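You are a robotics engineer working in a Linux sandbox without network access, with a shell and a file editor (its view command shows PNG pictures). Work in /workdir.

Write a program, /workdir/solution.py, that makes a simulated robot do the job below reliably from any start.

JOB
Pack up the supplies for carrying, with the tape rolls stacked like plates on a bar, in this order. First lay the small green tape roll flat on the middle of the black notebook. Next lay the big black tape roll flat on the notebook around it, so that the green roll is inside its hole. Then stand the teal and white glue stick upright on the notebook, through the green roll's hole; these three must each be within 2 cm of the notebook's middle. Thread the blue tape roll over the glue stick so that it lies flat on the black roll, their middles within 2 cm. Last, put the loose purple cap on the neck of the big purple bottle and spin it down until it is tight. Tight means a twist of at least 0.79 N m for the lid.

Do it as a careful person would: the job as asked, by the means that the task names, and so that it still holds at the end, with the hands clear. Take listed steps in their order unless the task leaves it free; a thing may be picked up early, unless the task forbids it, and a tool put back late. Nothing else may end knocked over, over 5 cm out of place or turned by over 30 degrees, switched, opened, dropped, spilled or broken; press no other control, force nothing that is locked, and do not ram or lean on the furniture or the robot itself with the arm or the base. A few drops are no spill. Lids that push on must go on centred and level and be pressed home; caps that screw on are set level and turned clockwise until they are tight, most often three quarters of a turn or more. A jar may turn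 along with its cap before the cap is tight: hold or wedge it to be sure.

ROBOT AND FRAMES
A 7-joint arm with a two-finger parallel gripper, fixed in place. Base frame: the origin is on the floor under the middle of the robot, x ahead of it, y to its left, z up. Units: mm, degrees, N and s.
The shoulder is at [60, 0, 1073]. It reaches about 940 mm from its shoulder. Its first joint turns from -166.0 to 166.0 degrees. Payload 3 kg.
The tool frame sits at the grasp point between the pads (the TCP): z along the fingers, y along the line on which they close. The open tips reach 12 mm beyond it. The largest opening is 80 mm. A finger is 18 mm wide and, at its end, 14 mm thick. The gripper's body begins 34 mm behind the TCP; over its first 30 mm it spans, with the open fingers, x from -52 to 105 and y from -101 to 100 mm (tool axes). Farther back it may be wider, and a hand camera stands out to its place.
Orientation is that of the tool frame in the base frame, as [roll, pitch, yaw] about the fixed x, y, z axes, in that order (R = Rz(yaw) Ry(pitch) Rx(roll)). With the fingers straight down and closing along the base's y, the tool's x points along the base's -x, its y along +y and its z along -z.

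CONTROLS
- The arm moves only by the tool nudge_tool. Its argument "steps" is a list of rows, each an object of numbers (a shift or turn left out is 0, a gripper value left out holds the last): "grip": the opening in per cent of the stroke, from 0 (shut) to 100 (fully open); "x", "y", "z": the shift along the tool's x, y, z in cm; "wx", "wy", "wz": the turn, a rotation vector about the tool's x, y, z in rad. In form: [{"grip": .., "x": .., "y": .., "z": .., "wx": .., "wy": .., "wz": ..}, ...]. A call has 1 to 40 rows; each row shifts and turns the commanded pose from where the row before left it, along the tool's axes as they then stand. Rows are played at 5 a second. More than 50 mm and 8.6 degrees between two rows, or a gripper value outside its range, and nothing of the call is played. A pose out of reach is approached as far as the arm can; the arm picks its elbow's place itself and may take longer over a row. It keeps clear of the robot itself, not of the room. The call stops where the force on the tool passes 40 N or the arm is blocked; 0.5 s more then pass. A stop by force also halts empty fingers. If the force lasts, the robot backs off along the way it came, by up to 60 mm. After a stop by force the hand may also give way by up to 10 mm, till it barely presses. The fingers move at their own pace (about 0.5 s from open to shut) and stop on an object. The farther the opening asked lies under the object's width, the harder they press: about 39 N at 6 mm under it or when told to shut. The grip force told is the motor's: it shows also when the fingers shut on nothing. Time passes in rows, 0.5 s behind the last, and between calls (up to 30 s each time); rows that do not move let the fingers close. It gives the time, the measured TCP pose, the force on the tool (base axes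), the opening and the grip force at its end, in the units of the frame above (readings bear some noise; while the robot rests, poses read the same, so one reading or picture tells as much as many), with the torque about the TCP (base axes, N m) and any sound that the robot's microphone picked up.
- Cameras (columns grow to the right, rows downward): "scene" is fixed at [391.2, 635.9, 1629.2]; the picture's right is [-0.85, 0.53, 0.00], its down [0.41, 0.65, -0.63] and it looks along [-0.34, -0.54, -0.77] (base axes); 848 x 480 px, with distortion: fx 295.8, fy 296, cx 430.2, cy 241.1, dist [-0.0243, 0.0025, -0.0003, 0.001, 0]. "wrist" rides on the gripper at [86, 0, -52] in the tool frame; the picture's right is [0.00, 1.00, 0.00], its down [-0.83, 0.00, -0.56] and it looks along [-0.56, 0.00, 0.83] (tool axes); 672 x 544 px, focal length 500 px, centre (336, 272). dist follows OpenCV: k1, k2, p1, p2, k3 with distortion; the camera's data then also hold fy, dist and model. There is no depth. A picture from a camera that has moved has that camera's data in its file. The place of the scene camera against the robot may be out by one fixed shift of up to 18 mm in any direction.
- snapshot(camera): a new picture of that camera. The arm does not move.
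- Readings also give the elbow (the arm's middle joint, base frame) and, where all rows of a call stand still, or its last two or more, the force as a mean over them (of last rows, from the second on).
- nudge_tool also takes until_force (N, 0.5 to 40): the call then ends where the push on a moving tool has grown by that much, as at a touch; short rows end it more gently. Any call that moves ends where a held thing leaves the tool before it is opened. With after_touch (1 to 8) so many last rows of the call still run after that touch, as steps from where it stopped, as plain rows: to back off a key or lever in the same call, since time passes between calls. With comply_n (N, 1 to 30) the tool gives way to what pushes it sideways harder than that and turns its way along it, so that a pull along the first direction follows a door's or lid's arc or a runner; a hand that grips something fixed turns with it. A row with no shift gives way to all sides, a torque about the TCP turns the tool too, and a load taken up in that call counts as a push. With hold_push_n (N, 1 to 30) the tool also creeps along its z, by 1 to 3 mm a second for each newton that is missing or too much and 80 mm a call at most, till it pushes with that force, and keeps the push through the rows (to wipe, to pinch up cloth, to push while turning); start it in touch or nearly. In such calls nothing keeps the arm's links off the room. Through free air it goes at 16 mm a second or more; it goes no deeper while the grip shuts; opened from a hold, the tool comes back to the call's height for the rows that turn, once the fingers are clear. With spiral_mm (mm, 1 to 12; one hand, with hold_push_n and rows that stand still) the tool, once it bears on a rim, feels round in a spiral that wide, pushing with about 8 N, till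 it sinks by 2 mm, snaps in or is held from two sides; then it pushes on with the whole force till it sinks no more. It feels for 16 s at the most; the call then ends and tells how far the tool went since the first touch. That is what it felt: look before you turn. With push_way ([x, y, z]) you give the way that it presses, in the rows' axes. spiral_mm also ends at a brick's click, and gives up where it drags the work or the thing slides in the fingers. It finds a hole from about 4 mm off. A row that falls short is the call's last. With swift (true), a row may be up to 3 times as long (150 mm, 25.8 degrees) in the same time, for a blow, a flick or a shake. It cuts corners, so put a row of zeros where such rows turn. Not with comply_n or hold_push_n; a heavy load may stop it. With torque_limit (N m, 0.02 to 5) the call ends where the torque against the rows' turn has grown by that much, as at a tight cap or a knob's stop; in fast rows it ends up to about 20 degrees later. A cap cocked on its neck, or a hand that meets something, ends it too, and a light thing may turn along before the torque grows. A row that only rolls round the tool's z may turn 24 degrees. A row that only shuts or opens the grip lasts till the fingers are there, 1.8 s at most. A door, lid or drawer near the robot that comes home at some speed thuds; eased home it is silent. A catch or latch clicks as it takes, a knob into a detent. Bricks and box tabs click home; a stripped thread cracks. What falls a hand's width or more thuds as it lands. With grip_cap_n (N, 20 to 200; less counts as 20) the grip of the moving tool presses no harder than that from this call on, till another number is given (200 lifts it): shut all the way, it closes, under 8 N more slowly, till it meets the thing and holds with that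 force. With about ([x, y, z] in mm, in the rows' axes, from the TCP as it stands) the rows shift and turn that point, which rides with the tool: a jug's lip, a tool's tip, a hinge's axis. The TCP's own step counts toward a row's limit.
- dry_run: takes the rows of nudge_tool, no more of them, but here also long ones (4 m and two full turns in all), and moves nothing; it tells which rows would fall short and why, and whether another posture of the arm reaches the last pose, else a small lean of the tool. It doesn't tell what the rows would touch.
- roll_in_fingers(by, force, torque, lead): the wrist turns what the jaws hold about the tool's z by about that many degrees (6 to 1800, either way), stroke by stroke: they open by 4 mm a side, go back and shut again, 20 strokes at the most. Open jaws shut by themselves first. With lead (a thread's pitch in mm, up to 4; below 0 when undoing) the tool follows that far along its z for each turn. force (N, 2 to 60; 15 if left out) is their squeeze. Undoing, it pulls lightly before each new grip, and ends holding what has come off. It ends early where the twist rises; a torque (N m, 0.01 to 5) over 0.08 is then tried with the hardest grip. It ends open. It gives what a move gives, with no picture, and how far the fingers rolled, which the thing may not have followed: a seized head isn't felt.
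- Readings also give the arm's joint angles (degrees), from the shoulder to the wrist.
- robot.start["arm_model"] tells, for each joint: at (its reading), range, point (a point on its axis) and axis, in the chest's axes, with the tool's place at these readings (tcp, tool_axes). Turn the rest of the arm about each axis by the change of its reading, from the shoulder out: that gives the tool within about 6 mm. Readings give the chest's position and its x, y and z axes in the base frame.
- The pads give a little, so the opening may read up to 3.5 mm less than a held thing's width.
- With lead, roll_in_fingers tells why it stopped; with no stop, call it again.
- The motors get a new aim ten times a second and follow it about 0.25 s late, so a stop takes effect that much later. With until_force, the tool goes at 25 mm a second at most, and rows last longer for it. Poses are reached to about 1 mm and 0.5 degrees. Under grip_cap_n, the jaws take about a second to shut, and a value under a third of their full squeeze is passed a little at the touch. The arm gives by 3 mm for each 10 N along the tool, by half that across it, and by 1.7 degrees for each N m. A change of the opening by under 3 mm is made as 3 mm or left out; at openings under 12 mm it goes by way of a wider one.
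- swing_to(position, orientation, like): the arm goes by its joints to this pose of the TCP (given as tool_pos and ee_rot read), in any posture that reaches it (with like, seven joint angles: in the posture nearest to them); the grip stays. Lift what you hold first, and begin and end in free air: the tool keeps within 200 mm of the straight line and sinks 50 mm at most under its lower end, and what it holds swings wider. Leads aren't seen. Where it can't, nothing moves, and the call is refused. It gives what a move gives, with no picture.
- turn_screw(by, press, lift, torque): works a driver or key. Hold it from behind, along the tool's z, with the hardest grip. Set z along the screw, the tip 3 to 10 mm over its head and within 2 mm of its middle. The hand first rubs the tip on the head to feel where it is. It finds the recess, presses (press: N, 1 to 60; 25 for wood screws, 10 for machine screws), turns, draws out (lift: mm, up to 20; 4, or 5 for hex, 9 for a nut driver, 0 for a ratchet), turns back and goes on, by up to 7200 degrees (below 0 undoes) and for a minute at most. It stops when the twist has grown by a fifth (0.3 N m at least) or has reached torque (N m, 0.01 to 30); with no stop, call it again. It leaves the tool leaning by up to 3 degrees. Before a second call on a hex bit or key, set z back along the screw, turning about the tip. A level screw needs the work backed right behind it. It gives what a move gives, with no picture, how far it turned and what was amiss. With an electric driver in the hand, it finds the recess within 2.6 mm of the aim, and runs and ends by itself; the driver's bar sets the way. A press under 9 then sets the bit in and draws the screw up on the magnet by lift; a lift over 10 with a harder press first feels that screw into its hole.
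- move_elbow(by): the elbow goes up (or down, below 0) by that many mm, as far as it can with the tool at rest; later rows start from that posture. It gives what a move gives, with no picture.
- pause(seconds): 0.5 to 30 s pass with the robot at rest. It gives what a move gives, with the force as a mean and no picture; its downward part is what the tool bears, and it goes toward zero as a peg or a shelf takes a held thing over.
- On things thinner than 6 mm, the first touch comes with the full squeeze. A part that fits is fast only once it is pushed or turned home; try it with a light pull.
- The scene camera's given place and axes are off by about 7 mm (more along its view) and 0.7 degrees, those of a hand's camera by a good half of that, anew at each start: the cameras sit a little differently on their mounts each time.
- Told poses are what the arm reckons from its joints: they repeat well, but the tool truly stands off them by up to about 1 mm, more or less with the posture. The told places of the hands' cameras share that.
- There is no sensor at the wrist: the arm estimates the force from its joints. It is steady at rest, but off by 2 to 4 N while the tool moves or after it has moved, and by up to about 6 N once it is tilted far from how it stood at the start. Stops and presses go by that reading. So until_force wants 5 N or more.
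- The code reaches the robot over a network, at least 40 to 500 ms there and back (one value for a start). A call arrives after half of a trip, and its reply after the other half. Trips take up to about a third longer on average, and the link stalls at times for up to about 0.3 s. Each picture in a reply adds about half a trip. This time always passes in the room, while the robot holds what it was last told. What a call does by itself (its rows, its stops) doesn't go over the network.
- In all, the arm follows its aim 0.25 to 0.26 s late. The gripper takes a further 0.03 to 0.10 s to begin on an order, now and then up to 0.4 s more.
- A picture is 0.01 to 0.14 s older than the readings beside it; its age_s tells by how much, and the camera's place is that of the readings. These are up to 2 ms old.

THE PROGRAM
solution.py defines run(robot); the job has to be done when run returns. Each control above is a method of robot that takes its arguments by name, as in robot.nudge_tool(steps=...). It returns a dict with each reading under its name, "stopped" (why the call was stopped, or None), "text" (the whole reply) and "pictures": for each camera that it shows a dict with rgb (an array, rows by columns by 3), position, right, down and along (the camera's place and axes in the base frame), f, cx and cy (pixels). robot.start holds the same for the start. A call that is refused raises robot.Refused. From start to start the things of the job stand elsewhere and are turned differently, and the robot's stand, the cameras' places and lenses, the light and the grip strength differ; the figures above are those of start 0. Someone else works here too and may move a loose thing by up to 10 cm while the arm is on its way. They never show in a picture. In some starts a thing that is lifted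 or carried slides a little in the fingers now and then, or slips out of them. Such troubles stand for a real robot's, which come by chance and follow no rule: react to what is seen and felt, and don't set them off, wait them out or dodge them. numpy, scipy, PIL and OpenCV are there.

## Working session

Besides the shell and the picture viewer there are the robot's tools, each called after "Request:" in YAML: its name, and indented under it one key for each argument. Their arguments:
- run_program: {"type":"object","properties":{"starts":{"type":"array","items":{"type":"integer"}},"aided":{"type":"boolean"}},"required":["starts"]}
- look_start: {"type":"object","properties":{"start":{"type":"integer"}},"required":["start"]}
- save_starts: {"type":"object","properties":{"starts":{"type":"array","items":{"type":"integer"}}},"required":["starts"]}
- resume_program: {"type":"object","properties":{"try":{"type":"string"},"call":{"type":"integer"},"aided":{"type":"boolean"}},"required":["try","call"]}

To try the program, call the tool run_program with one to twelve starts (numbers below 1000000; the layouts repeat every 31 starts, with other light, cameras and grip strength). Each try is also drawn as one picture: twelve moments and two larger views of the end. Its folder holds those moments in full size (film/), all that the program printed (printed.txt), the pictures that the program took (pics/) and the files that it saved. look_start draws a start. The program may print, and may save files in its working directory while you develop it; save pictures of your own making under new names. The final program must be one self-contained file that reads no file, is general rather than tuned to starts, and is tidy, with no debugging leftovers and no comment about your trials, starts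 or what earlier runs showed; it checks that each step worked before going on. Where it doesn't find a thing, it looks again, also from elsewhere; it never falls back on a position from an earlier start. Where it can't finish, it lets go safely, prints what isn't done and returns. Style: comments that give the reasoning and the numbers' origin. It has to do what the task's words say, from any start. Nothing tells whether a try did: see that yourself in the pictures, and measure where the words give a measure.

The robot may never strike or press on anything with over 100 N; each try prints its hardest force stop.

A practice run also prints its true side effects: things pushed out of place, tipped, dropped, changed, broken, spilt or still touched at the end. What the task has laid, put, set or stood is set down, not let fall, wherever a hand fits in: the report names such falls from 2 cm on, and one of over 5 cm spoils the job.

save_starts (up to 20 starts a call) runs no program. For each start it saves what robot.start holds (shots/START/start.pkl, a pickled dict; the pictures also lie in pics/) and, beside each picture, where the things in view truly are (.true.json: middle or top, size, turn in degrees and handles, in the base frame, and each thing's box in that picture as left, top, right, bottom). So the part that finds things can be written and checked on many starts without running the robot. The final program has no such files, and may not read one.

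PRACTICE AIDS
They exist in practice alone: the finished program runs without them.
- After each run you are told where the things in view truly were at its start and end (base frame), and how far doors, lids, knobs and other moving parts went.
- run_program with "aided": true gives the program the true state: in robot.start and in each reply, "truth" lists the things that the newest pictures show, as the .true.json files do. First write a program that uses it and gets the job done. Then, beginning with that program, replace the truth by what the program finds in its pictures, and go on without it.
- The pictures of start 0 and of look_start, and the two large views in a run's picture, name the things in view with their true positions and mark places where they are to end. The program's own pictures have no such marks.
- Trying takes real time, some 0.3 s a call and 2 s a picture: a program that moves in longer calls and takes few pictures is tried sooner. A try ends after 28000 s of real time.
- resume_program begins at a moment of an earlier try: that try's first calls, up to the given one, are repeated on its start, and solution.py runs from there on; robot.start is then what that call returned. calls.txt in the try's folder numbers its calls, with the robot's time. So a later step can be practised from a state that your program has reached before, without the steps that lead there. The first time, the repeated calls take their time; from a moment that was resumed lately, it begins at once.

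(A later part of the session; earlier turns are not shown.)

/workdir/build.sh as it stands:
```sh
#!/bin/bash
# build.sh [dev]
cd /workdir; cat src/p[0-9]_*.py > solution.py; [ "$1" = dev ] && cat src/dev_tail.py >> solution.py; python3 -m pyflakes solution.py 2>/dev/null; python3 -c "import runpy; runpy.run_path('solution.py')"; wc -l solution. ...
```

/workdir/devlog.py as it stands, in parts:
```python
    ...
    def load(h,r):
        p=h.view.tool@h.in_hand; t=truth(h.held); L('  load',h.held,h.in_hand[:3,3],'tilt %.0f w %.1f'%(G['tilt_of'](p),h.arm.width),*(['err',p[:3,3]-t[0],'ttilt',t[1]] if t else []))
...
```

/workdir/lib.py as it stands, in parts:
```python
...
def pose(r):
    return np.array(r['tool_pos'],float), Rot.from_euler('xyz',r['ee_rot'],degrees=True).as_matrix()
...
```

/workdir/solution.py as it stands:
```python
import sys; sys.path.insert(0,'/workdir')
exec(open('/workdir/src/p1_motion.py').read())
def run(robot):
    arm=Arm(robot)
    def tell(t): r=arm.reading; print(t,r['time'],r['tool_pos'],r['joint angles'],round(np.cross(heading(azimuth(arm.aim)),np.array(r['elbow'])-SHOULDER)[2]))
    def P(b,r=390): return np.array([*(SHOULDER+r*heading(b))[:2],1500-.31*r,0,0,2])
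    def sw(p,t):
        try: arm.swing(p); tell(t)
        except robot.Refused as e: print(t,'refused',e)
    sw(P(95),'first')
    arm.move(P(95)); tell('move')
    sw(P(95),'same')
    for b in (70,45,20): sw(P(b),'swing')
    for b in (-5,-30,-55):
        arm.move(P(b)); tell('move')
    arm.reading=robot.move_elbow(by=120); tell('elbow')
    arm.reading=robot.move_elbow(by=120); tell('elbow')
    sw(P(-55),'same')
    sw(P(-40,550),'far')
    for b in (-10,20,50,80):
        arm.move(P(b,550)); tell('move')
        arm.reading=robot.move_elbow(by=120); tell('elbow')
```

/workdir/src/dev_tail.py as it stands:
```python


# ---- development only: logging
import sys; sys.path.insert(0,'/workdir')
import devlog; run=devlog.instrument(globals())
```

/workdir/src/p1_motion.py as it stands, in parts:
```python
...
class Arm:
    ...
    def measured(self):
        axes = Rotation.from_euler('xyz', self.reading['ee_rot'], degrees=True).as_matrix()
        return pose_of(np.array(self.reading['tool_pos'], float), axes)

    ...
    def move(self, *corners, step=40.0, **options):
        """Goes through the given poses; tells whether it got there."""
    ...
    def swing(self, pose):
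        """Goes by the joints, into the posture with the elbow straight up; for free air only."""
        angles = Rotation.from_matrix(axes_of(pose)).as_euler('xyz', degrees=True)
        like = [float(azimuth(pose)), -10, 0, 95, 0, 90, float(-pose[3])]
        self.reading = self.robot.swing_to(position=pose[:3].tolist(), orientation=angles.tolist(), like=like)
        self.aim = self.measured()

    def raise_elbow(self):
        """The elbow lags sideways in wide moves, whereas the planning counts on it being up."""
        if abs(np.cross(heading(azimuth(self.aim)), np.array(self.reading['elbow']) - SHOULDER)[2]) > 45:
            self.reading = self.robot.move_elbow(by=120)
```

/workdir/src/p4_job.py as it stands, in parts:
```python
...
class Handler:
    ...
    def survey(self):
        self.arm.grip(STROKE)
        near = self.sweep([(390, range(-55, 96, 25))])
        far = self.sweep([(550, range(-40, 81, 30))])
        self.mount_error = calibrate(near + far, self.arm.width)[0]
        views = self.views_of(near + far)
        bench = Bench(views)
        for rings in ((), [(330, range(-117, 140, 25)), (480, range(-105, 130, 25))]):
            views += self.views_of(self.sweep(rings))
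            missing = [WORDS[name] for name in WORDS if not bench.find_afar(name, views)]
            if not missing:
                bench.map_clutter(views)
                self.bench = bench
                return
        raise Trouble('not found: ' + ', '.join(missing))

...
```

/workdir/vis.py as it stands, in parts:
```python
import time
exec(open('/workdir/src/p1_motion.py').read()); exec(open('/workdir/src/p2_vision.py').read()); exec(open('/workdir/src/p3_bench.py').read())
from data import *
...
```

View /workdir/runs/026_start6/film.png

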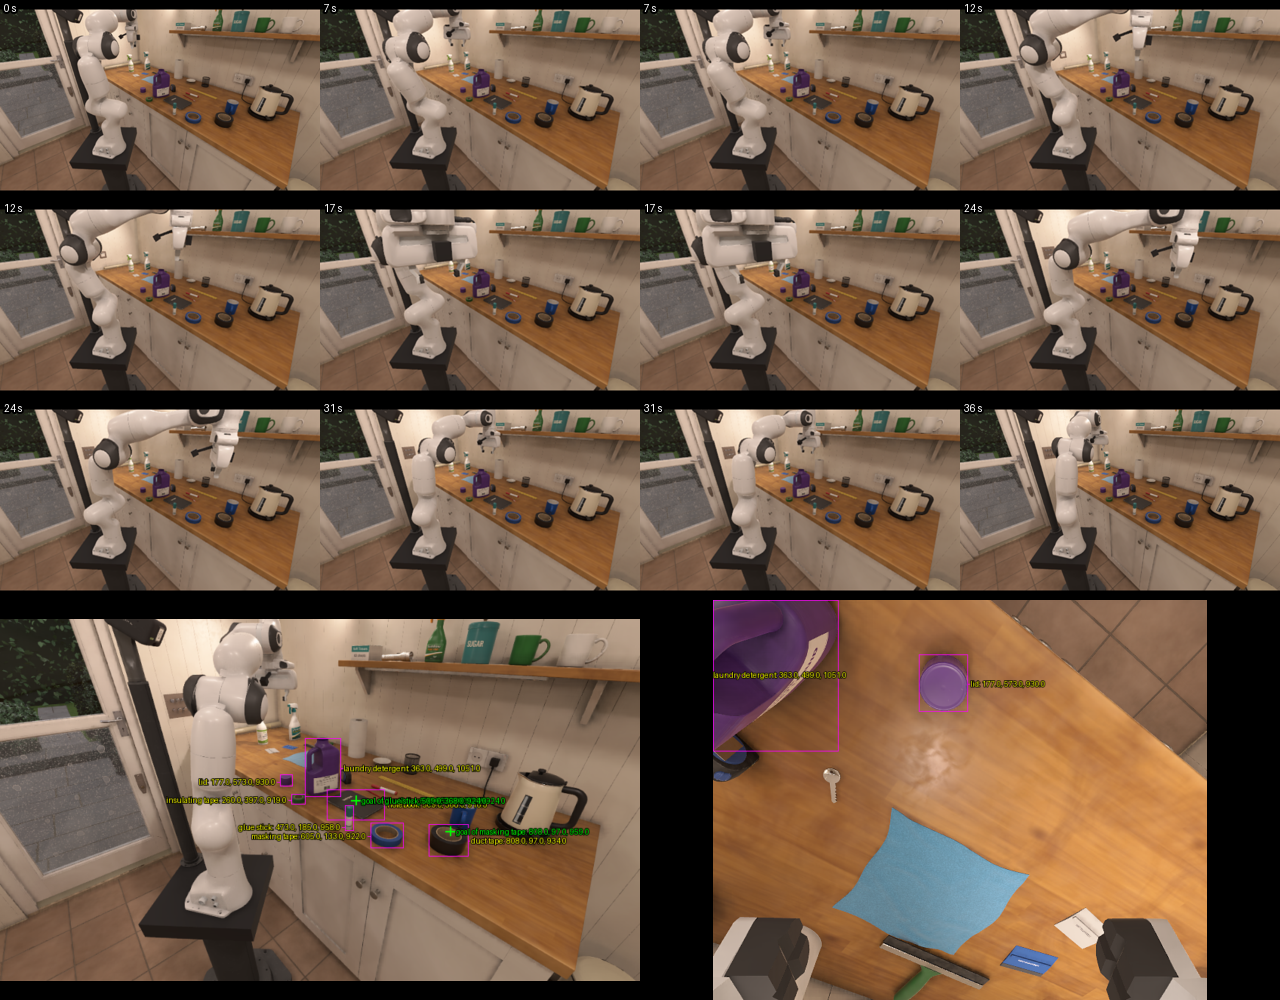

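```bash
cd /workdir && python3 - <<'E'
import pickle,glob,numpy as np
for f in sorted(glob.glob('shots/*/start.pkl'),key=lambda s:int(s.split('/')[1]))[:31]:
    S=pickle.load(open(f,'rb')); p=S['pictures']['scene']
    print(f.split('/')[1],np.round(p['position']),np.round(p['along'],2),np.round(S['tool_pos']))
E
```

```text
0 [ 391.  636. 1629.] [-0.34 -0.54 -0.77] [ 430.  -82. 1335.]
1 [ 236. -480. 1486.] [ 0.63  0.77 -0.12] [ 359.  272. 1426.]
2 [ 407. -629. 1635.] [ 0.26  0.8  -0.54] [ 120.  393. 1414.]
3 [ 211. -480. 1475.] [-0.33  0.77 -0.54] [ 238.  417. 1359.]
4 [  69. -489. 1635.] [ 0.73  0.41 -0.54] [ 320.  260. 1342.]
5 [ 404. -625. 1643.] [ 0.15  0.96 -0.25] [  61.  382. 1383.]
6 [ 400. -627. 1477.] [-0.02  0.87 -0.49] [ 146.  463. 1358.]
7 [ 402. -478. 1635.] [ 0.07  0.82 -0.56] [  99.  398. 1398.]
8 [ 212. -482. 1633.] [-0.31  0.71 -0.64] [ 393.  252. 1419.]
9 [ 406. -479. 1635.] [ 0.22  0.79 -0.57] [ 366.  122. 1397.]
10 [  61. -626. 1487.] [ 0.41  0.91 -0.08] [ 518.  202. 1357.]
11 [ 400. -628. 1635.] [ 0.02  0.84 -0.54] [ 372.  348. 1325.]
12 [ 235. -480. 1642.] [ 0.56  0.77 -0.31] [ 463.   33. 1347.]
13 [  60.  638. 1628.] [ 0.38 -0.46 -0.8 ] [ 364.  275. 1356.]
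14 [ 401. -630. 1633.] [ 0.05  0.78 -0.63] [  96.  476. 1376.]
15 [ 238. -490. 1634.] [ 0.7   0.39 -0.59] [ 510.  100. 1343.]
16 [  61. -478. 1639.] [ 0.41  0.82 -0.39] [ 441.  185. 1339.]
17 [  72.  491. 1479.] [ 0.85 -0.35 -0.39] [ 394. -102. 1329.]
18 [ 405. -626. 1481.] [ 0.18  0.92 -0.34] [ 134.  378. 1383.]
19 [ 221. -476. 1479.] [ 0.04  0.92 -0.4 ] [ 255.  413. 1387.]
20 [ 219.  634. 1628.] [-0.04 -0.59 -0.8 ] [ 437.  156. 1362.]
21 [ 236. -630. 1483.] [ 0.61  0.76 -0.25] [ 136.  372. 1423.]
22 [ 406. -477. 1638.] [ 0.24  0.87 -0.43] [ 130.  393. 1404.]
23 [  70. -484. 1484.] [ 0.78  0.59 -0.21] [ 371.   69. 1384.]
24 [  72.  641. 1638.] [ 0.84 -0.33 -0.42] [ 485. -204. 1348.]
25 [ 221. -626. 1480.] [ 0.03  0.94 -0.35] [ 214.  322. 1426.]
26 [ 240. -484. 1643.] [ 0.77  0.59 -0.25] [ 374.   64. 1383.]
27 [ 213. -630. 1634.] [-0.28  0.76 -0.58] [ 473.  107. 1411.]
28 [  62. -478. 1485.] [ 0.48  0.86 -0.18] [ 361.  258. 1380.]
29 [  67. -485. 1476.] [ 0.63  0.57 -0.53] [ 428.  -12. 1353.]
30 [  51. -480. 1633.] [ 0.03  0.78 -0.63] [ 451.  -10. 1400.]
```

```bash
cd /workdir && python3 - <<'E'
import pickle,glob,numpy as np,cv2
ims=[]
for s in (0,3,8,27):
    S=pickle.load(open(f'shots/{s}/start.pkl','rb')); p=S['pictures']['scene']
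    im=cv2.cvtColor(p['rgb'],cv2.COLOR_RGB2BGR); im=cv2.resize(im,(700,396)); ims.append(im)
cv2.imwrite('tmp_scene.png',np.vstack([np.hstack(ims[:2]),np.hstack(ims[2:])]))
E
```

```text
(no output)
```

View /workdir/tmp_scene.png

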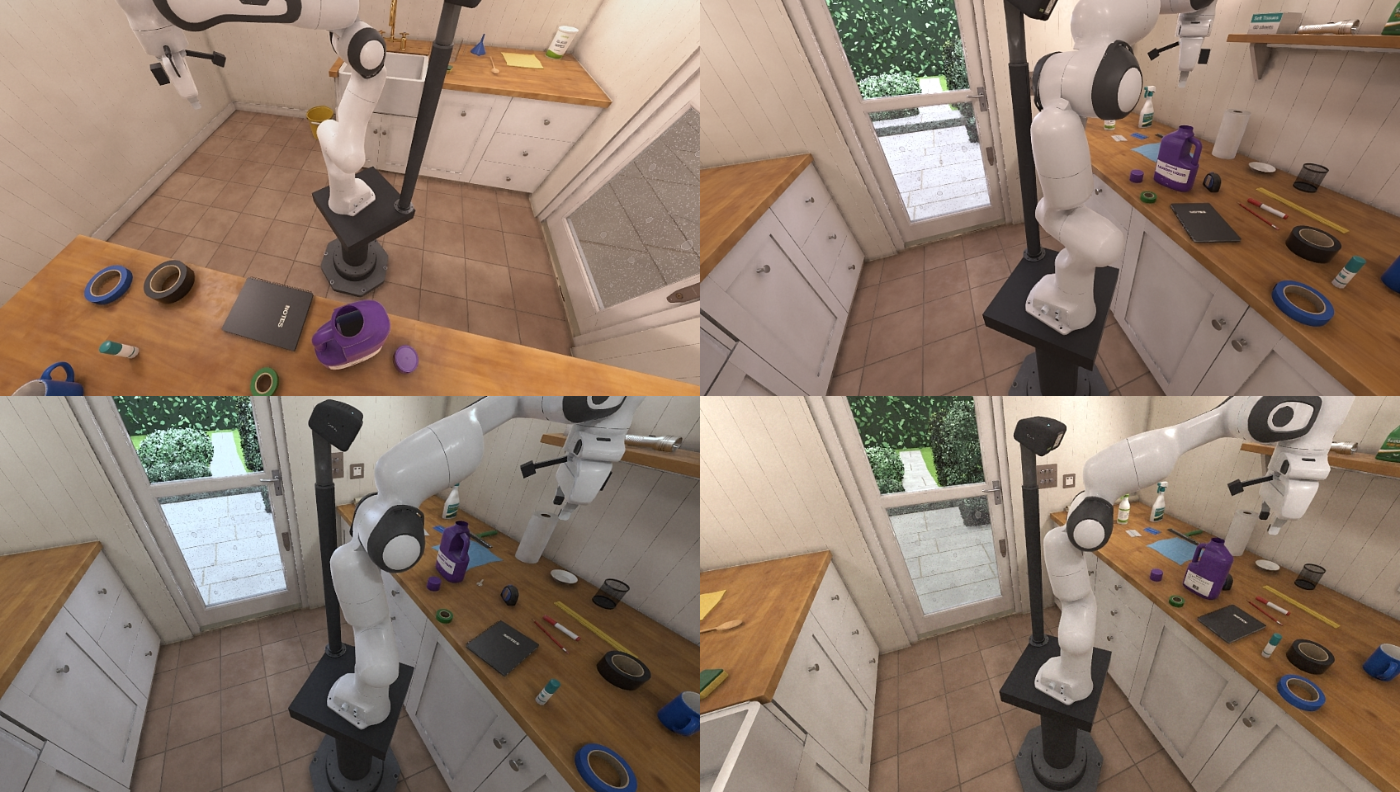

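```bash
cd /workdir && python3 - <<'E'
import pickle,glob,numpy as np,cv2
for s in (5,10):
    S=pickle.load(open(f'shots/{s}/start.pkl','rb')); p=S['pictures']['scene']
    im=cv2.cvtColor(p['rgb'],cv2.COLOR_RGB2BGR); 
    cv2.imwrite(f'tmp_scene{s}.png',cv2.resize(im,None,fx=1.5,fy=1.5)); print({k:v for k,v in p.items() if k!='rgb'})
E
```

```text
{'position': array([ 404., -625., 1643.]), 'right': array([ 0.9877, -0.1561,  0.    ]), 'down': array([-0.0391, -0.2475, -0.9681]), 'along': array([ 0.1511,  0.9562, -0.2505]), 'f': 383.5, 'cx': 430.2, 'cy': 241.1, 'fy': 383.7, 'dist': array([-0.0243,  0.0025, -0.0003,  0.001 ,  0.    ]), 'model': 'radial', 'age_s': 0.107}
{'position': array([  60.7, -626.3, 1487.4]), 'right': array([ 0.9113, -0.4116,  0.    ]), 'down': array([-0.0339, -0.075 , -0.9966]), 'along': array([ 0.4102,  0.9083, -0.0823]), 'f': 372.3, 'cx': 430.2, 'cy': 241.1, 'fy': 372.5, 'dist': array([-0.0243,  0.0025, -0.0003,  0.001 ,  0.    ]), 'model': 'radial', 'age_s': 0.084}
```

View /workdir/tmp_scene5.png

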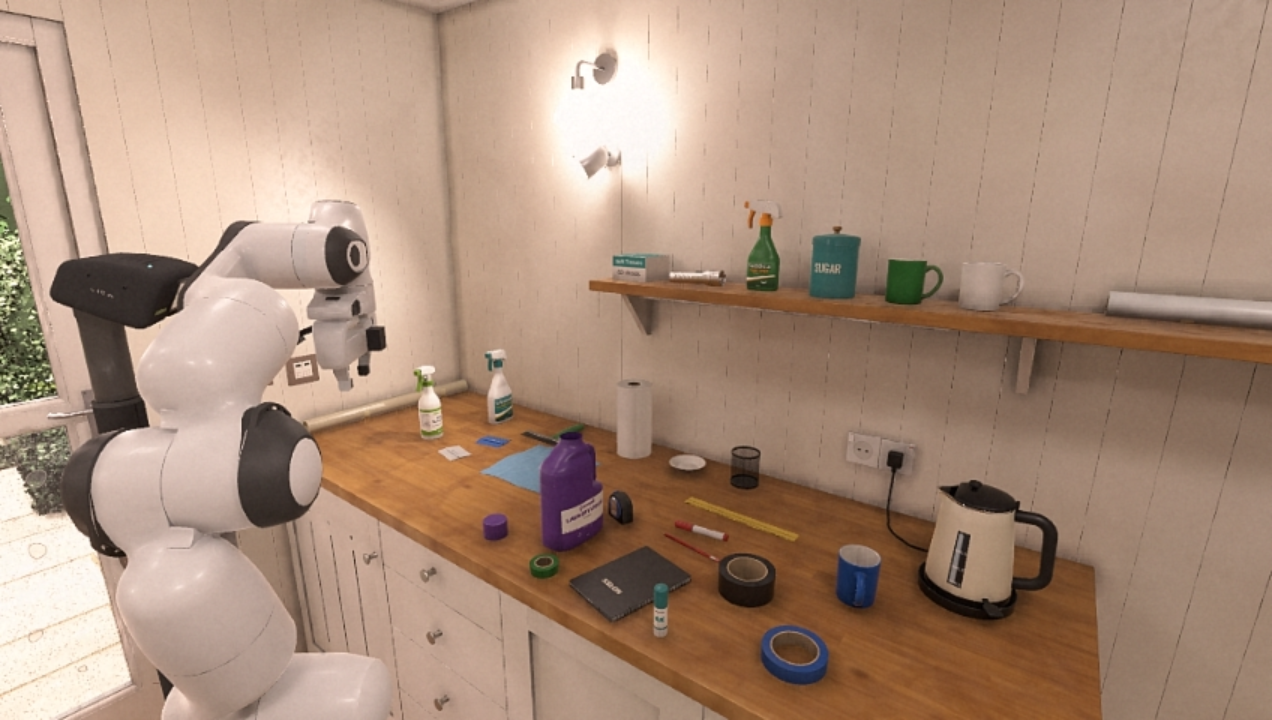

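```bash
cd /workdir && python3 - <<'E'
import pickle,glob,numpy as np,cv2,json
S=pickle.load(open(f'shots/5/start.pkl','rb')); p=S['pictures']['scene']
def ray(u,v):
    x=cv2.undistortPoints(np.array([[[u/1.5,v/1.5]]]),np.array([[p['f'],0,p['cx']],[0,p['fy'],p['cy']],[0,0,1]]),p['dist'])[0,0]
    return p['along']+x[0]*p['right']+x[1]*p['down']
def at(u,v,z): r=ray(u,v); return p['position']+r*(z-p['position'][2])/r[2]
a,b=at(470,392,910),at(1093,565,910); c,d=at(330,462,910),at(700,700,910)
n=np.cross(b-a,[0,0,1]); n/=np.linalg.norm(n); 
if n@a<0:n=-n
print('wall normal',n,'dist from shoulder',n@(a-[60,0,0]),'front',n@(c-[60,0,0]),n@(d-[60,0,0]))
r=ray(1025,393); t=(n@(a-p['position']))/(n@r); print('bracket foot',p['position']+t*r)
r=ray(1036,338); t=(n@(a-p['position']))/(n@r); print('bracket top',p['position']+t*r)
for z in (1380,1400,1420,1440): print(z,[round(n@(a-at(u,v,z))) for u,v in ((590,290),(1270,360))])
import os
for f in glob.glob('shots/5/pics/*scene.true.json'):
    T=json.load(open(f)); T=T if isinstance(T,list) else T.get('things',T)
    for t in T: print(t['name'],round(n@(a-np.array(t['centre']))))
E
```

```text
wall normal [ 0.70707288  0.70714068 -0.        ] dist from shoulder 1240.6728193117442 front 535.8835456704372 440.3420817032418
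bracket foot [1401.8487991   412.7720676  1267.01666971]
bracket top [1403.75661155  410.86443805 1389.32609175]
1380 [-82, -84]
1400 [33, 32]
1420 [149, 147]
1440 [265, 263]
insulating tape 684
notebook 610
duct tape 484
glue stick 694
masking tape 612
laundry detergent 543
```

```bash
cd /workdir && python3 - <<'E'
import re
s=open('src/p1_motion.py').read()
s=s.replace('''        self.reading = self.robot.swing_to(position=pose[:3].tolist(), orientation=angles.tolist(), like=like)
        self.aim = self.measured()
''','''        try:
            self.reading = self.robot.swing_to(position=pose[:3].tolist(), orientation=angles.tolist(), like=like)
            self.aim = self.measured()
        except self.robot.Refused:   # rows go as far as the arm can
            self.move(pose)
''')
open('src/p1_motion.py','w').write(s)
s=open('src/p4_job.py').read()
s=s.replace("[(330, range(-117, 140, 25)), (480, range(-105, 130, 25))]","[(330, range(-92, 110, 25)), (480, range(-80, 100, 25))]")
open('src/p4_job.py','w').write(s)
E
./build.sh dev
```

```text
1154 solution.py
```

Request:
run_program:
  starts: [6]
  aided: true

```text
start 6: the program ran to its end; ended at 434 s after 261 calls; force stops 1, the hardest at 40 N; side effects: none; picture: runs/027_start6/film.png
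truly, at the start (base frame, mm): insulating tape middle [260.0, 397.0, 919.0], turned -143.0 degrees; notebook middle [509.0, 368.0, 916.0], turned 45.0 degrees; duct tape middle [808.0, 97.0, 934.0], turned 58.0 degrees; glue stick middle [473.0, 185.0, 958.0], turned 127.0 degrees; masking tape middle [605.0, 133.0, 922.0], turned -135.0 degrees; laundry detergent middle [363.0, 499.0, 1051.0], turned -150.0 degrees; lid middle [177.0, 573.0, 930.0], turned 45.0 degrees
truly, at the end (base frame, mm): insulating tape middle [508.0, 372.0, 932.0], turned -131.0 degrees; notebook middle [509.0, 368.0, 916.0], turned 45.0 degrees; duct tape middle [510.0, 371.0, 947.0], turned 154.0 degrees; glue stick middle [508.0, 372.0, 971.0], turned 150.0 degrees; masking tape middle [511.0, 363.0, 983.0], turned -111.0 degrees; laundry detergent middle [364.0, 500.0, 1051.0], turned -147.0 degrees; lid middle [364.0, 500.0, 1177.0], turned 136.0 degrees; tape measure middle [481.0, 608.0, 943.0], turned 115.0 degrees; door key middle [369.0, 697.0, 911.0], turned 75.0 degrees; pencil middle [622.0, 453.0, 914.0], turned 127.0 degrees; marker pen middle [665.0, 509.0, 919.0], turned 142.0 degrees
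truly, parts that move: tool drawer slides from 0 (shut) to 420 (open) mm: 0 at the start, 0 to 0 on the way, 0 at the end; kettle switch turns from 0 (shut) to 14 (open) degrees: 0 at the start, 0 to 0 on the way, 0 at the end; kettle lid turns from 0 (shut) to 82 (open) degrees: -0 at the start, -0 to -0 on the way, -0 at the end; tape drawer slides from 0 (shut) to 420 (open) mm: 0 at the start, 0 to 0 on the way, 0 at the end
Trouble: there is no free way for the arm
Trouble: the cap does not go down to its place
Done.
```

```bash
cd /workdir && cut -c1-210 runs/027_start6/trace.txt
```

```text
  15   19.4 sweep 7 elbow -1 [-54.9, -20.3, -0.2, 93.3, -0.1, 109.3, -0.2]
  25   32.1 sweep 5 elbow -0 [78.3, 5.0, 2.0, 73.3, -0.6, 103.8, 0.1]
  25   32.1   see black True [803.8  93.4 936. ] tilt 0 m 0.00 sh 0.00 lvl 912.0 err [-4.2 -3.6  2. ] ttilt 0
  25   32.1   see blue True [603.4 130.3 924.5] tilt 0 m 0.00 sh 0.00 lvl 912.0 err [-1.6 -2.7  2.5] ttilt 0
  25   32.1 sweep 0 elbow -0 [78.3, 5.0, 2.0, 73.3, -0.6, 103.8, 0.1]
  25   32.1   see green True [262.5 392.3 917.7] tilt 0 m 0.00 sh 0.00 lvl 908.2 err [ 2.5 -4.7 -1.3] ttilt 0
  25   32.1   see black True [806.8  92.8 932.2] tilt 0 m 0.00 sh 0.00 lvl 908.2 err [-1.2 -4.2 -1.8] ttilt 0
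  25   32.1   see glue True [473.2 183.2 956.7] tilt 0 m 0.00 sh 0.00 lvl 908.2 err [ 0.2 -1.8 -1.3] ttilt 0
  25   32.1   see cap True [177.9 570.8 928.2] tilt 0 m 0.00 sh 0.00 lvl 908.2 err [ 0.9 -2.2 -1.8] ttilt 0
  25   32.1   see blue True [606.1 132.1 920.7] tilt 0 m 0.00 sh 0.00 lvl 908.2 err [ 1.1 -0.9 -1.3] ttilt 0
  25   32.1   see notebook True [512.3 367.4 914.7] tilt 0 m 0.00 sh 0.00 lvl 908.2 err [ 3.3 -0.6 -1.3] ttilt 0
  25   32.1   see mouth True [ 365.6  496.7 1160.7] tilt 0 m 0.00 sh 0.00 lvl 908.2 err [ 2.6 -2.3 -1.8] ttilt 0
  25   32.1 survey [-1.   1.9  2.4] 908.1977692574176
  25   32.1 TAKE green
  25   32.1 grasp green [262.5 392.3 923.2 -14.7  -0.  -12. ] gap 22
  27   52.7 travel [ 262.5  392.3 1033.2  -14.7   -0.   -12. ] elbow -16
  29   53.7   see green True [260.5 396.2 918.7] tilt 0 m 0.97 sh 1.00 lvl 909.2 err [ 0.5 -0.8 -0.3] ttilt 0
  31   56.0   see green True [260.6 396.6 918.9] tilt 0 m 0.98 sh 1.00 lvl 909.4 err [ 0.6 -0.4 -0.1] ttilt 0
  36   62.9   load green [ 2.1 -1.6  2.1] tilt 4 w 60.3 err [ 1.7 -2.5  1.9] ttilt 1
  37   66.6 travel [ 485.5  340.1 1019.3    9.3    0.4   -7.8] elbow -1
  38   66.6   load green [ 2.1 -1.6  2.1] tilt 1 w 60.3 err [ 1.4 -2.1  1.9] ttilt 4
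  38   66.6   see notebook True [511.3 367.9 915.9] tilt 0 m 0.80 sh 0.67 lvl 909.4 err [ 2.3 -0.1 -0.1] ttilt 0
  39   68.6 travel [510.8 370.2 979.3  20.5   0.4  -7.8] elbow 21
  40   68.6   load green [ 2.1 -1.6  2.1] tilt 0 w 60.3 err [ 2.2 -2.2  2. ] ttilt 4
  41   70.2 place green [510.8 370.2 934.3  20.5   0.4  -7.8] gap 28
  42   73.3 touch 4.6 z 938.9 [0.1, 0.6, 1.6]
  42   73.3 LET_GO
  46   77.3   see green True [509.1 371.9 931.9] tilt 0 m 0.93 sh 1.00 lvl 909.4 err [ 1.1 -0.1 -0.1] ttilt 0
  46   77.3 TAKE black
  46   77.3 grasp black [826.2  49.2 944.2  20.3   0.    0. ] gap 30
  48   84.4 travel [ 826.2   49.2 1034.4   20.3    0.     0. ] elbow 40
  50   85.4   see black True [809.1  96.3 933.3] tilt 0 m 0.94 sh 0.95 lvl 909.3 err [ 1.1 -0.7 -0.7] ttilt 0
  52   87.3   see black True [825.8  35.5 933.5] tilt 0 m 0.95 sh 0.81 lvl 909.5 err [ 0.8 -0.5 -0.5] ttilt 0
  53   90.0 grasp black [806.4  79.1 945.5  17.9   0.    0. ] gap 38
  56   94.0 travel [ 806.4   79.1 1034.5   17.9    0.     0. ] elbow 41
  58   95.1   see black True [825.3  35.1 933.5] tilt 0 m 0.96 sh 0.94 lvl 909.5 err [ 0.3 -0.9 -0.5] ttilt 0
  60   97.0   see black True [825.5  35.5 933.6] tilt 0 m 0.94 sh 0.53 lvl 909.6 err [ 0.5 -0.5 -0.4] ttilt 0
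  65  103.8   load black [ -1.5 -46.8  11.3] tilt 0 w 20.2 err [ 0.7 -0.2 -0.4] ttilt 0
  66  108.7 travel [ 547.3  392.1 1008.    81.1    0.1    0.1] elbow 4
  67  108.7   load black [ -1.5 -46.8  11.3] tilt 1 w 20.2 err [-0.  -0.4 -0.1] ttilt 0
  67  108.7   see green True [508.8 371.8 932.1] tilt 0 m 0.96 sh 0.98 lvl 909.6 err [ 0.8 -0.2  0.1] ttilt 0
  68  111.1 travel [ 469.   347.2 1008.    79.6    0.1    0.1] elbow 1
  69  111.1   load black [ -1.5 -46.8  11.3] tilt 0 w 20.2 err [ 0.5 -0.1 -1. ] ttilt 0
  70  112.7 place black [469.  347.2 958.   79.6   0.1   0.1] gap 30
  71  116.7 touch -0.3 z 957.7 [-0.8, -2.3, 0.7]
  71  116.7 LET_GO
  75  120.5   see black True [510.6 369.7 946.6] tilt 0 m 0.79 sh 0.93 lvl 909.6 err [ 0.6 -1.3 -0.4] ttilt 0
  75  120.5 TAKE glue
  75  120.5 grasp glue [473.2 183.2 980.2  24.1   0.    0. ] gap 36
  77  125.8 travel [ 473.2  183.2 1062.2   24.1    0.     0. ] elbow -7
  79  126.9   see glue True [473.2 183.2 958.1] tilt 0 m 0.85 sh 1.00 lvl 909.6 err [ 0.2 -1.8  0.1] ttilt 0
  81  128.7   see glue True [473.4 183.1 958.1] tilt 0 m 0.86 sh 1.00 lvl 909.6 err [ 0.4 -1.9  0.1] ttilt 0
  86  136.3   load glue [ 0.5  0.4 24. ] tilt 0 w 23.9 err [-0.4 -1.6 -0.7] ttilt 0
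  87  139.3 travel [ 566.5  353.9 1067.1   37.3    0.2    0.2] elbow -2
  88  139.3   load glue [ 0.5  0.4 24. ] tilt 0 w 23.9 err [ 0.3 -1.1 -0.5] ttilt 1
  88  139.3   see green True [509.1 371.9 932.1] tilt 0 m 0.93 sh 0.86 lvl 909.6 err [ 1.1 -0.1  0.1] ttilt 0
  89  141.2 travel [ 509.8  372.2 1067.1   32.6    0.2    0.2] elbow -2
  90  141.2   load glue [ 0.5  0.4 24. ] tilt 1 w 23.9 err [ 0.2 -2.2 -1.4] ttilt 1
  90  141.2   see green True [508.7 370.8 932.1] tilt 0 m 0.95 sh 0.62 lvl 909.6 err [ 0.7 -1.2  0.1] ttilt 0
  91  142.9 place glue [509.4 371.2 995.1  32.6   0.2   0.2] gap 27
  92  147.7 touch -0.1 z 995.0 [-1.2, 0.8, 0.6]
  92  147.7 LET_GO
  96  152.2   see glue True [508.  369.9 971.1] tilt 0 m 0.58 sh 1.00 lvl 909.6 err [ 0.  -2.1  0.1] ttilt 0
  96  152.2 TAKE blue
  96  152.2 grasp blue [633.7  94.1 928.2  26.7   0.    0. ] gap 46
  98  157.3 travel [ 633.7   94.1 1034.6   26.7    0.     0. ] elbow 6
 100  158.3   see blue True [606.  131.9 922.1] tilt 0 m 0.99 sh 1.00 lvl 909.6 err [ 1.  -1.1  0.1] ttilt 0
 102  160.2   see blue True [606.2 132.6 922.1] tilt 0 m 1.00 sh 0.56 lvl 909.6 err [ 1.2 -0.4  0.1] ttilt 0
 107  166.7   load blue [ 0.9 46.5  7.3] tilt 0 w 17.6 err [ 0.7  0.1 -0. ] ttilt 0
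 108  170.5 travel [ 572.4  373.9 1142.2   23.9    0.3    0.1] elbow -5
 109  170.5   load blue [ 0.9 46.5  7.3] tilt 0 w 17.6 err [ 0.7 -0.4 -1.1] ttilt 0
 109  170.5   see glue True [507.9 370.  971.1] tilt 0 m 0.54 sh 1.00 lvl 909.6 err [-0.1 -2.   0.1] ttilt 0
 110  172.6 travel [ 552.3  339.4 1062.2   25.4    0.3    0.1] elbow -4
 111  172.6   load blue [ 0.9 46.5  7.3] tilt 0 w 17.6 err [ 1.  -0.5 -0. ] ttilt 0
 112  174.2 place blue [552.3 339.4 990.2  25.4   0.3   0.1] gap 69
 113  179.1 touch 0.1 z 990.3 [0.7, 0.7, 1.0]
 113  179.1 LET_GO
 117  183.6   see blue True [512.3 361.8 983.1] tilt 0 m 1.00 sh 0.85 lvl 909.6 err [ 1.3 -1.2  0.1] ttilt 0
 117  183.6 TAKE cap
 117  183.6 grasp cap [177.9 570.8 930.2  17.7   0.    0. ] gap 12
 118  185.8 TROUBLE in travel there is no free way for the arm
 118  185.8 RECOVER
 120  191.2 TAKE cap
 120  191.2 grasp cap [177.9 570.8 930.2  17.7   0.    0. ] gap 12
 122  199.2 travel [ 177.9  570.8 1034.6   17.7    0.     0. ] elbow -17
 124  200.2   see cap True [177.8 571.6 929.6] tilt 0 m 0.93 sh 1.00 lvl 909.6 err [ 0.8 -1.4 -0.4] ttilt 0
 126  202.1   see cap True [177.5 571.9 929.6] tilt 0 m 0.95 sh 1.00 lvl 909.6 err [ 0.5 -1.1 -0.4] ttilt 0
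 131  209.4   load cap [-0.3  0.4  2.2] tilt 1 w 56.3 err [ 0.5 -1.9 -0.4] ttilt 0
 132  214.0 travel [ 378.2  534.3 1233.4   12.8    0.1   -0.3] elbow -12
 133  214.0   load cap [-0.3  0.4  2.2] tilt 0 w 56.3 err [ 0.6 -1.7 -0.2] ttilt 0
 133  214.0   see mouth True [ 364.1  498.7 1162.1] tilt 0 m 0.99 sh 1.00 lvl 909.6 err [ 1.1 -0.3 -0.4] ttilt 0
 134  216.0 travel [ 364.3  498.3 1234.8   13.4    0.1   -0.3] elbow -5
 135  216.0   load cap [-1.2  0.1  0.3] tilt 2 w 56.3 err [ 0.5 -0.8  1.4] ttilt 0
 135  216.0   see mouth True [ 364.2  498.3 1162.1] tilt 0 m 0.97 sh 0.61 lvl 909.6 err [ 1.2 -0.7 -0.4] ttilt 0
 136  217.6 place cap [ 363.9  497.2 1179.    13.4    0.1    1.7] gap 12
 137  219.7 touch 36.3 z 1215.3 [-1.3, -0.3, 0.4]
 139  222.1 travel [ 376.3  535.2 1233.    12.6    0.1    1.7] elbow -13
 140  222.1   load cap [-1.2  0.1  0.3] tilt 1 w 56.3 err [ 0.3 -0.8  1.2] ttilt 2
 140  222.1   see mouth True [ 364.   498.5 1162.1] tilt 0 m 0.96 sh 1.00 lvl 909.6 err [ 1.  -0.5 -0.4] ttilt 0
 141  224.1 travel [ 363.7  497.3 1233.    13.4    0.1    1.7] elbow -6
 142  224.1   load cap [-1.2  0.1  0.3] tilt 1 w 56.3 err [ 1.1 -0.3  0.7] ttilt 2
 142  224.1   see mouth True [ 364.1  498.3 1162.1] tilt 0 m 0.96 sh 0.53 lvl 909.6 err [ 1.1 -0.7 -0.4] ttilt 0
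 143  225.7 place cap [ 363.8  497.2 1179.    13.4    0.1    1.7] gap 12
 144  227.8 touch 36.7 z 1215.7 [-0.3, -0.1, 0.8]
 146  230.2 travel [ 376.1  535.2 1233.    12.6    0.1    1.7] elbow -13
 147  230.2   load cap [-1.2  0.1  0.3] tilt 1 w 56.3 err [ 0.4 -1.   0.9] ttilt 2
 147  230.2   see mouth True [ 363.9  498.8 1162.1] tilt 0 m 0.97 sh 1.00 lvl 909.6 err [ 0.9 -0.2 -0.4] ttilt 0
 148  232.2 travel [ 363.5  497.7 1233.    13.4    0.1    1.7] elbow -7
 149  232.2   load cap [-1.2  0.1  0.3] tilt 1 w 56.3 err [ 0.9 -0.2  1.5] ttilt 2
 149  232.2   see mouth True [ 364.3  498.3 1162.1] tilt 0 m 0.95 sh 0.56 lvl 909.6 err [ 1.3 -0.7 -0.4] ttilt 0
 150  233.8 place cap [ 364.   497.1 1179.    13.4    0.1    1.7] gap 12
 151  236.0 touch 36.5 z 1215.5 [-1.4, 0.7, 1.9]
 152  237.2 TROUBLE in set_down the cap does not go down to its place
 152  237.2 RECOVER
 152  237.2 PUT_BACK
 153  241.3 travel [177.7 570.7 984.   17.6   0.1   1.7] elbow -28
 155  246.3 touch 2.5 z 932.5 [-0.6, 0.1, 1.6]
 155  246.3 LET_GO
 157  249.4 HUNT cap
 158  251.7 travel [ 157.4  475.6 1152.6    0.     0.     0. ] elbow 36
 159  251.7   see cap True [178.2 571.9 929.6] tilt 0 m 0.87 sh 1.00 lvl 909.6 err [ 1.2 -2.1 -0.4] ttilt 0
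 159  251.7 TAKE cap
 159  251.7 grasp cap [178.2 571.9 931.6   5.6   0.    0. ] gap 12
 161  255.5 travel [ 178.2  571.9 1034.6    5.6    0.     0. ] elbow -21
 163  256.5   see cap True [177.5 573.  929.6] tilt 0 m 0.91 sh 1.00 lvl 909.6 err [ 0.5 -1.  -0.4] ttilt 0
 165  258.4   see cap True [177.3 573.5 929.6] tilt 0 m 0.92 sh 1.00 lvl 909.6 err [ 0.3 -0.5 -0.4] ttilt 0
 170  265.7   load cap [-1.  -0.2  1.9] tilt 0 w 57.5 err [ 1.3 -1.3 -0.6] ttilt 0
 171  270.5 travel [ 376.3  535.4 1234.5   12.5    0.2   -0. ] elbow -18
 172  270.5   load cap [-1.  -0.2  1.9] tilt 1 w 57.5 err [ 0.3 -1.3 -0.7] ttilt 0
 172  270.5   see mouth True [ 364.1  498.7 1162.1] tilt 0 m 0.99 sh 1.00 lvl 909.6 err [ 1.1 -0.3 -0.4] ttilt 0
 173  272.3 travel [ 363.6  497.8 1234.5   13.3    0.2   -0. ] elbow -8
 174  272.3   load cap [-1.  -0.2  1.9] tilt 0 w 57.5 err [ 0.1 -1.1 -0.6] ttilt 0
 174  272.3   see mouth True [ 364.1  498.2 1162.1] tilt 0 m 0.96 sh 0.53 lvl 909.6 err [ 1.1 -0.8 -0.4] ttilt 0
 175  273.9 place cap [ 363.6  497.4 1180.5   13.3    0.2   -0. ] gap 12
 176  276.2 touch 33.8 z 1214.3 [0.1, -0.3, 2.8]
 178  278.8 travel [ 376.   535.4 1234.5   12.4    0.2   -0. ] elbow -18
 179  278.8   load cap [-1.  -0.2  1.9] tilt 1 w 57.5 err [ 0.9 -1.  -0.6] ttilt 0
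 179  278.8   see mouth True [ 363.6  498.7 1162.1] tilt 0 m 0.97 sh 1.00 lvl 909.6 err [ 0.6 -0.3 -0.4] ttilt 0
 180  280.9 travel [ 363.1  497.8 1234.5   13.2    0.2    0. ] elbow -8
 181  280.9   load cap [-1.  -0.2  1.9] tilt 0 w 57.5 err [ 1.  -1.4 -0.5] ttilt 0
 181  280.9   see mouth True [ 364.   498.4 1162.1] tilt 0 m 0.97 sh 0.56 lvl 909.6 err [ 1.  -0.6 -0.4] ttilt 0
 182  282.4 place cap [ 363.5  497.5 1180.5   13.3    0.2    0. ] gap 12
 183  286.4 touch 0.2 z 1180.7 [0.7, 0.6, 0.2]
 183  286.4 LET_GO
 185  289.4 SCREW_DOWN
 186  290.9 travel [ 364.   498.4 1230.6    0.     0.     0. ] elbow -7
 191  299.1 touch -15.2 z 1165.4 [0.6, 0.1, 2.0]
 192  300.3    grip_cap (45,)  [ 363.9  498.3 1165.5   45.    -0.    -0.1] F [0.2, -0.3, 1.7] Tz 0.09 w 56.9  B [364.0, 499.0, 1051.0] -150.0 0 lid [364.0, 499.0, 1179.0] 0 rel 178.0
 197  306.0    press (20,)  [ 363.9  498.4 1165.5   45.1   -0.3   -0.4] F [-0.6, -2.7, 19.9] Tz 0.15 w 56.9  B [364.0, 499.0, 1051.0] -150.0 0 lid [364.0, 499.0, 1179.0] 0 rel 178.0
 198  310.0    spin_to (-45,) True [ 363.6  498.9 1164.4  -45.     0.    -0.5] F [1.8, 3.2, 18.7] Tz 0.14 w 56.9  B [364.0, 499.0, 1051.0] -150.0 0 lid [364.0, 499.0, 1178.0] 0 rel 268.0
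 202  319.6 touch -16.2 z 1164.4 [-0.2, -0.1, 1.1]
 203  321.3    grip_cap (45,)  [ 364.   498.1 1164.4   45.    -0.    -0. ] F [-0.3, 0.0, 1.0] Tz 0.09 w 57.1  B [364.0, 499.0, 1051.0] -150.0 0 lid [364.0, 499.0, 1178.0] 0 rel 268.0
 207  326.0    press (20,)  [ 363.9  498.3 1164.4   45.    -0.1   -0.2] F [-1.2, -2.4, 19.6] Tz 0.06 w 57.1  B [364.0, 499.0, 1051.0] -150.0 0 lid [364.0, 499.0, 1178.0] 0 rel 268.0
 208  330.0    spin_to (-45,) True [ 363.2  498.8 1163.3  -45.2    0.    -0.3] F [-3.9, 0.0, 16.9] Tz 0.15 w 57.1  B [364.0, 499.0, 1051.0] -150.0 0 lid [364.0, 499.0, 1177.0] 0 rel 358.0
 212  339.7 touch -17.3 z 1163.3 [0.8, 1.4, 1.4]
 213  341.4    grip_cap (45,)  [ 364.   498.6 1163.4   44.7    0.1   -0.3] F [0.5, 1.8, 0.2] Tz -0.03 w 57.1  B [364.0, 499.0, 1051.0] -150.0 0 lid [364.0, 499.0, 1177.0] 0 rel 358.0
 219  348.1    press (20,)  [ 364.   498.7 1163.3   44.8   -0.2   -0.4] F [-0.4, -1.1, 19.9] Tz 0.03 w 56.9  B [364.0, 499.0, 1051.0] -150.0 0 lid [364.0, 499.0, 1177.0] 0 rel 358.0
 220  351.7    spin_to (-45,) False [ 363.8  499.2 1162.6  -20.6   -0.1   -0.6] F [0.4, 0.6, 1.3] Tz 0.08 w 56.9 stopped in row 12: the torque grew by the amount a B [364.0, 499.0, 1051.0] -150.0 0 lid [364.0, 
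 220  351.7 TIGHTEN
 224  358.1 touch -18.0 z 1162.6 [0.5, 0.1, 1.8]
 225  359.9    grip_cap (6,)  [ 364.   498.7 1162.6    6.5    0.    -0.1] F [-0.2, 0.8, 0.7] Tz 0.08 w 56.9  B [364.0, 499.0, 1051.0] -150.0 0 lid [364.0, 499.0, 1177.0] 0 rel 63.0
 231  367.3    press (34.0,)  [ 364.1  498.9 1162.4    6.6   -0.2   -0.8] F [-0.8, 0.2, 33.0] Tz 0.15 w 56.7  B [364.0, 499.0, 1051.0] -150.0 0 lid [364.0, 499.0, 1177.0] 0 rel 63.0
 232  369.1    spin_to (-18,) True [ 364.3  498.9 1162.2  -17.2   -0.1   -0.8] F [-1.4, -0.9, 31.8] Tz 0.68 w 56.7  B [364.0, 499.0, 1051.0] -163.0 0 lid [364.0, 499.0, 1177.0] 0 rel 74.0
 234  371.2    press (34.0,)  [ 364.3  498.9 1162.2  -17.3   -0.    -0.8] F [1.0, 0.3, 34.1] Tz 0.64 w 56.7  B [364.0, 499.0, 1051.0] -163.0 0 lid [364.0, 499.0, 1177.0] 0 rel 74.0
 236  373.4    spin_to (-18,) True [ 365.   499.5 1162.5  -17.4    0.    -0.8] F [1.4, 0.5, 3.9] Tz 0.26 w 56.7  B [365.0, 500.0, 1051.0] -164.0 0 lid [365.0, 500.0, 1177.0] 0 rel 73.0
 242  380.4    press (33.0,)  [ 365.2  499.6 1162.4  -17.2   -0.1   -1.2] F [0.4, -1.6, 32.8] Tz 0.37 w 56.7  B [365.0, 500.0, 1051.0] -165.0 0 lid [365.0, 500.0, 1177.0] 0 rel 72.0
 245  391.5    press (33.0,)  [ 365.3  499.5 1162.4  -17.3   -0.1   -1.3] F [2.2, -0.7, 32.4] Tz 0.54 w 56.7  B [365.0, 500.0, 1051.0] -163.0 0 lid [365.0, 500.0, 1177.0] 0 rel 75.0
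 248  402.5    press (33.0,)  [ 364.8  500.4 1162.1  -17.2   -0.1   -1.3] F [1.6, 1.4, 32.6] Tz 0.38 w 56.7  B [364.0, 501.0, 1051.0] -163.0 0 lid [364.0, 500.0, 1177.0] 0 rel 75.0
 250  412.5    press (33.0,)  [ 365.4  500.1 1162.1  -17.1   -0.1   -1.3] F [0.0, -1.3, 32.3] Tz 0.53 w 56.7  B [365.0, 500.0, 1051.0] -162.0 0 lid [365.0, 500.0, 1177.0] 0 rel 76.0
 257  429.1    press (0,)  [ 364.7  500.1 1162.2  -17.7   -0.    -0.9] F [1.7, 3.7, 0.9] Tz 0.03 w 56.7  B [364.0, 500.0, 1052.0] -163.0 0 lid [364.0, 500.0, 1177.0] 0 rel 76.0
 258  430.5    spin_to (-2,) True [ 364.8  500.  1162.2   -2.2    0.    -0.8] F [1.9, 0.6, 1.4] Tz -0.01 w 56.5  B [364.0, 500.0, 1051.0] -147.0 0 lid [364.0, 500.0, 1177.0] 0 rel 77.0
```

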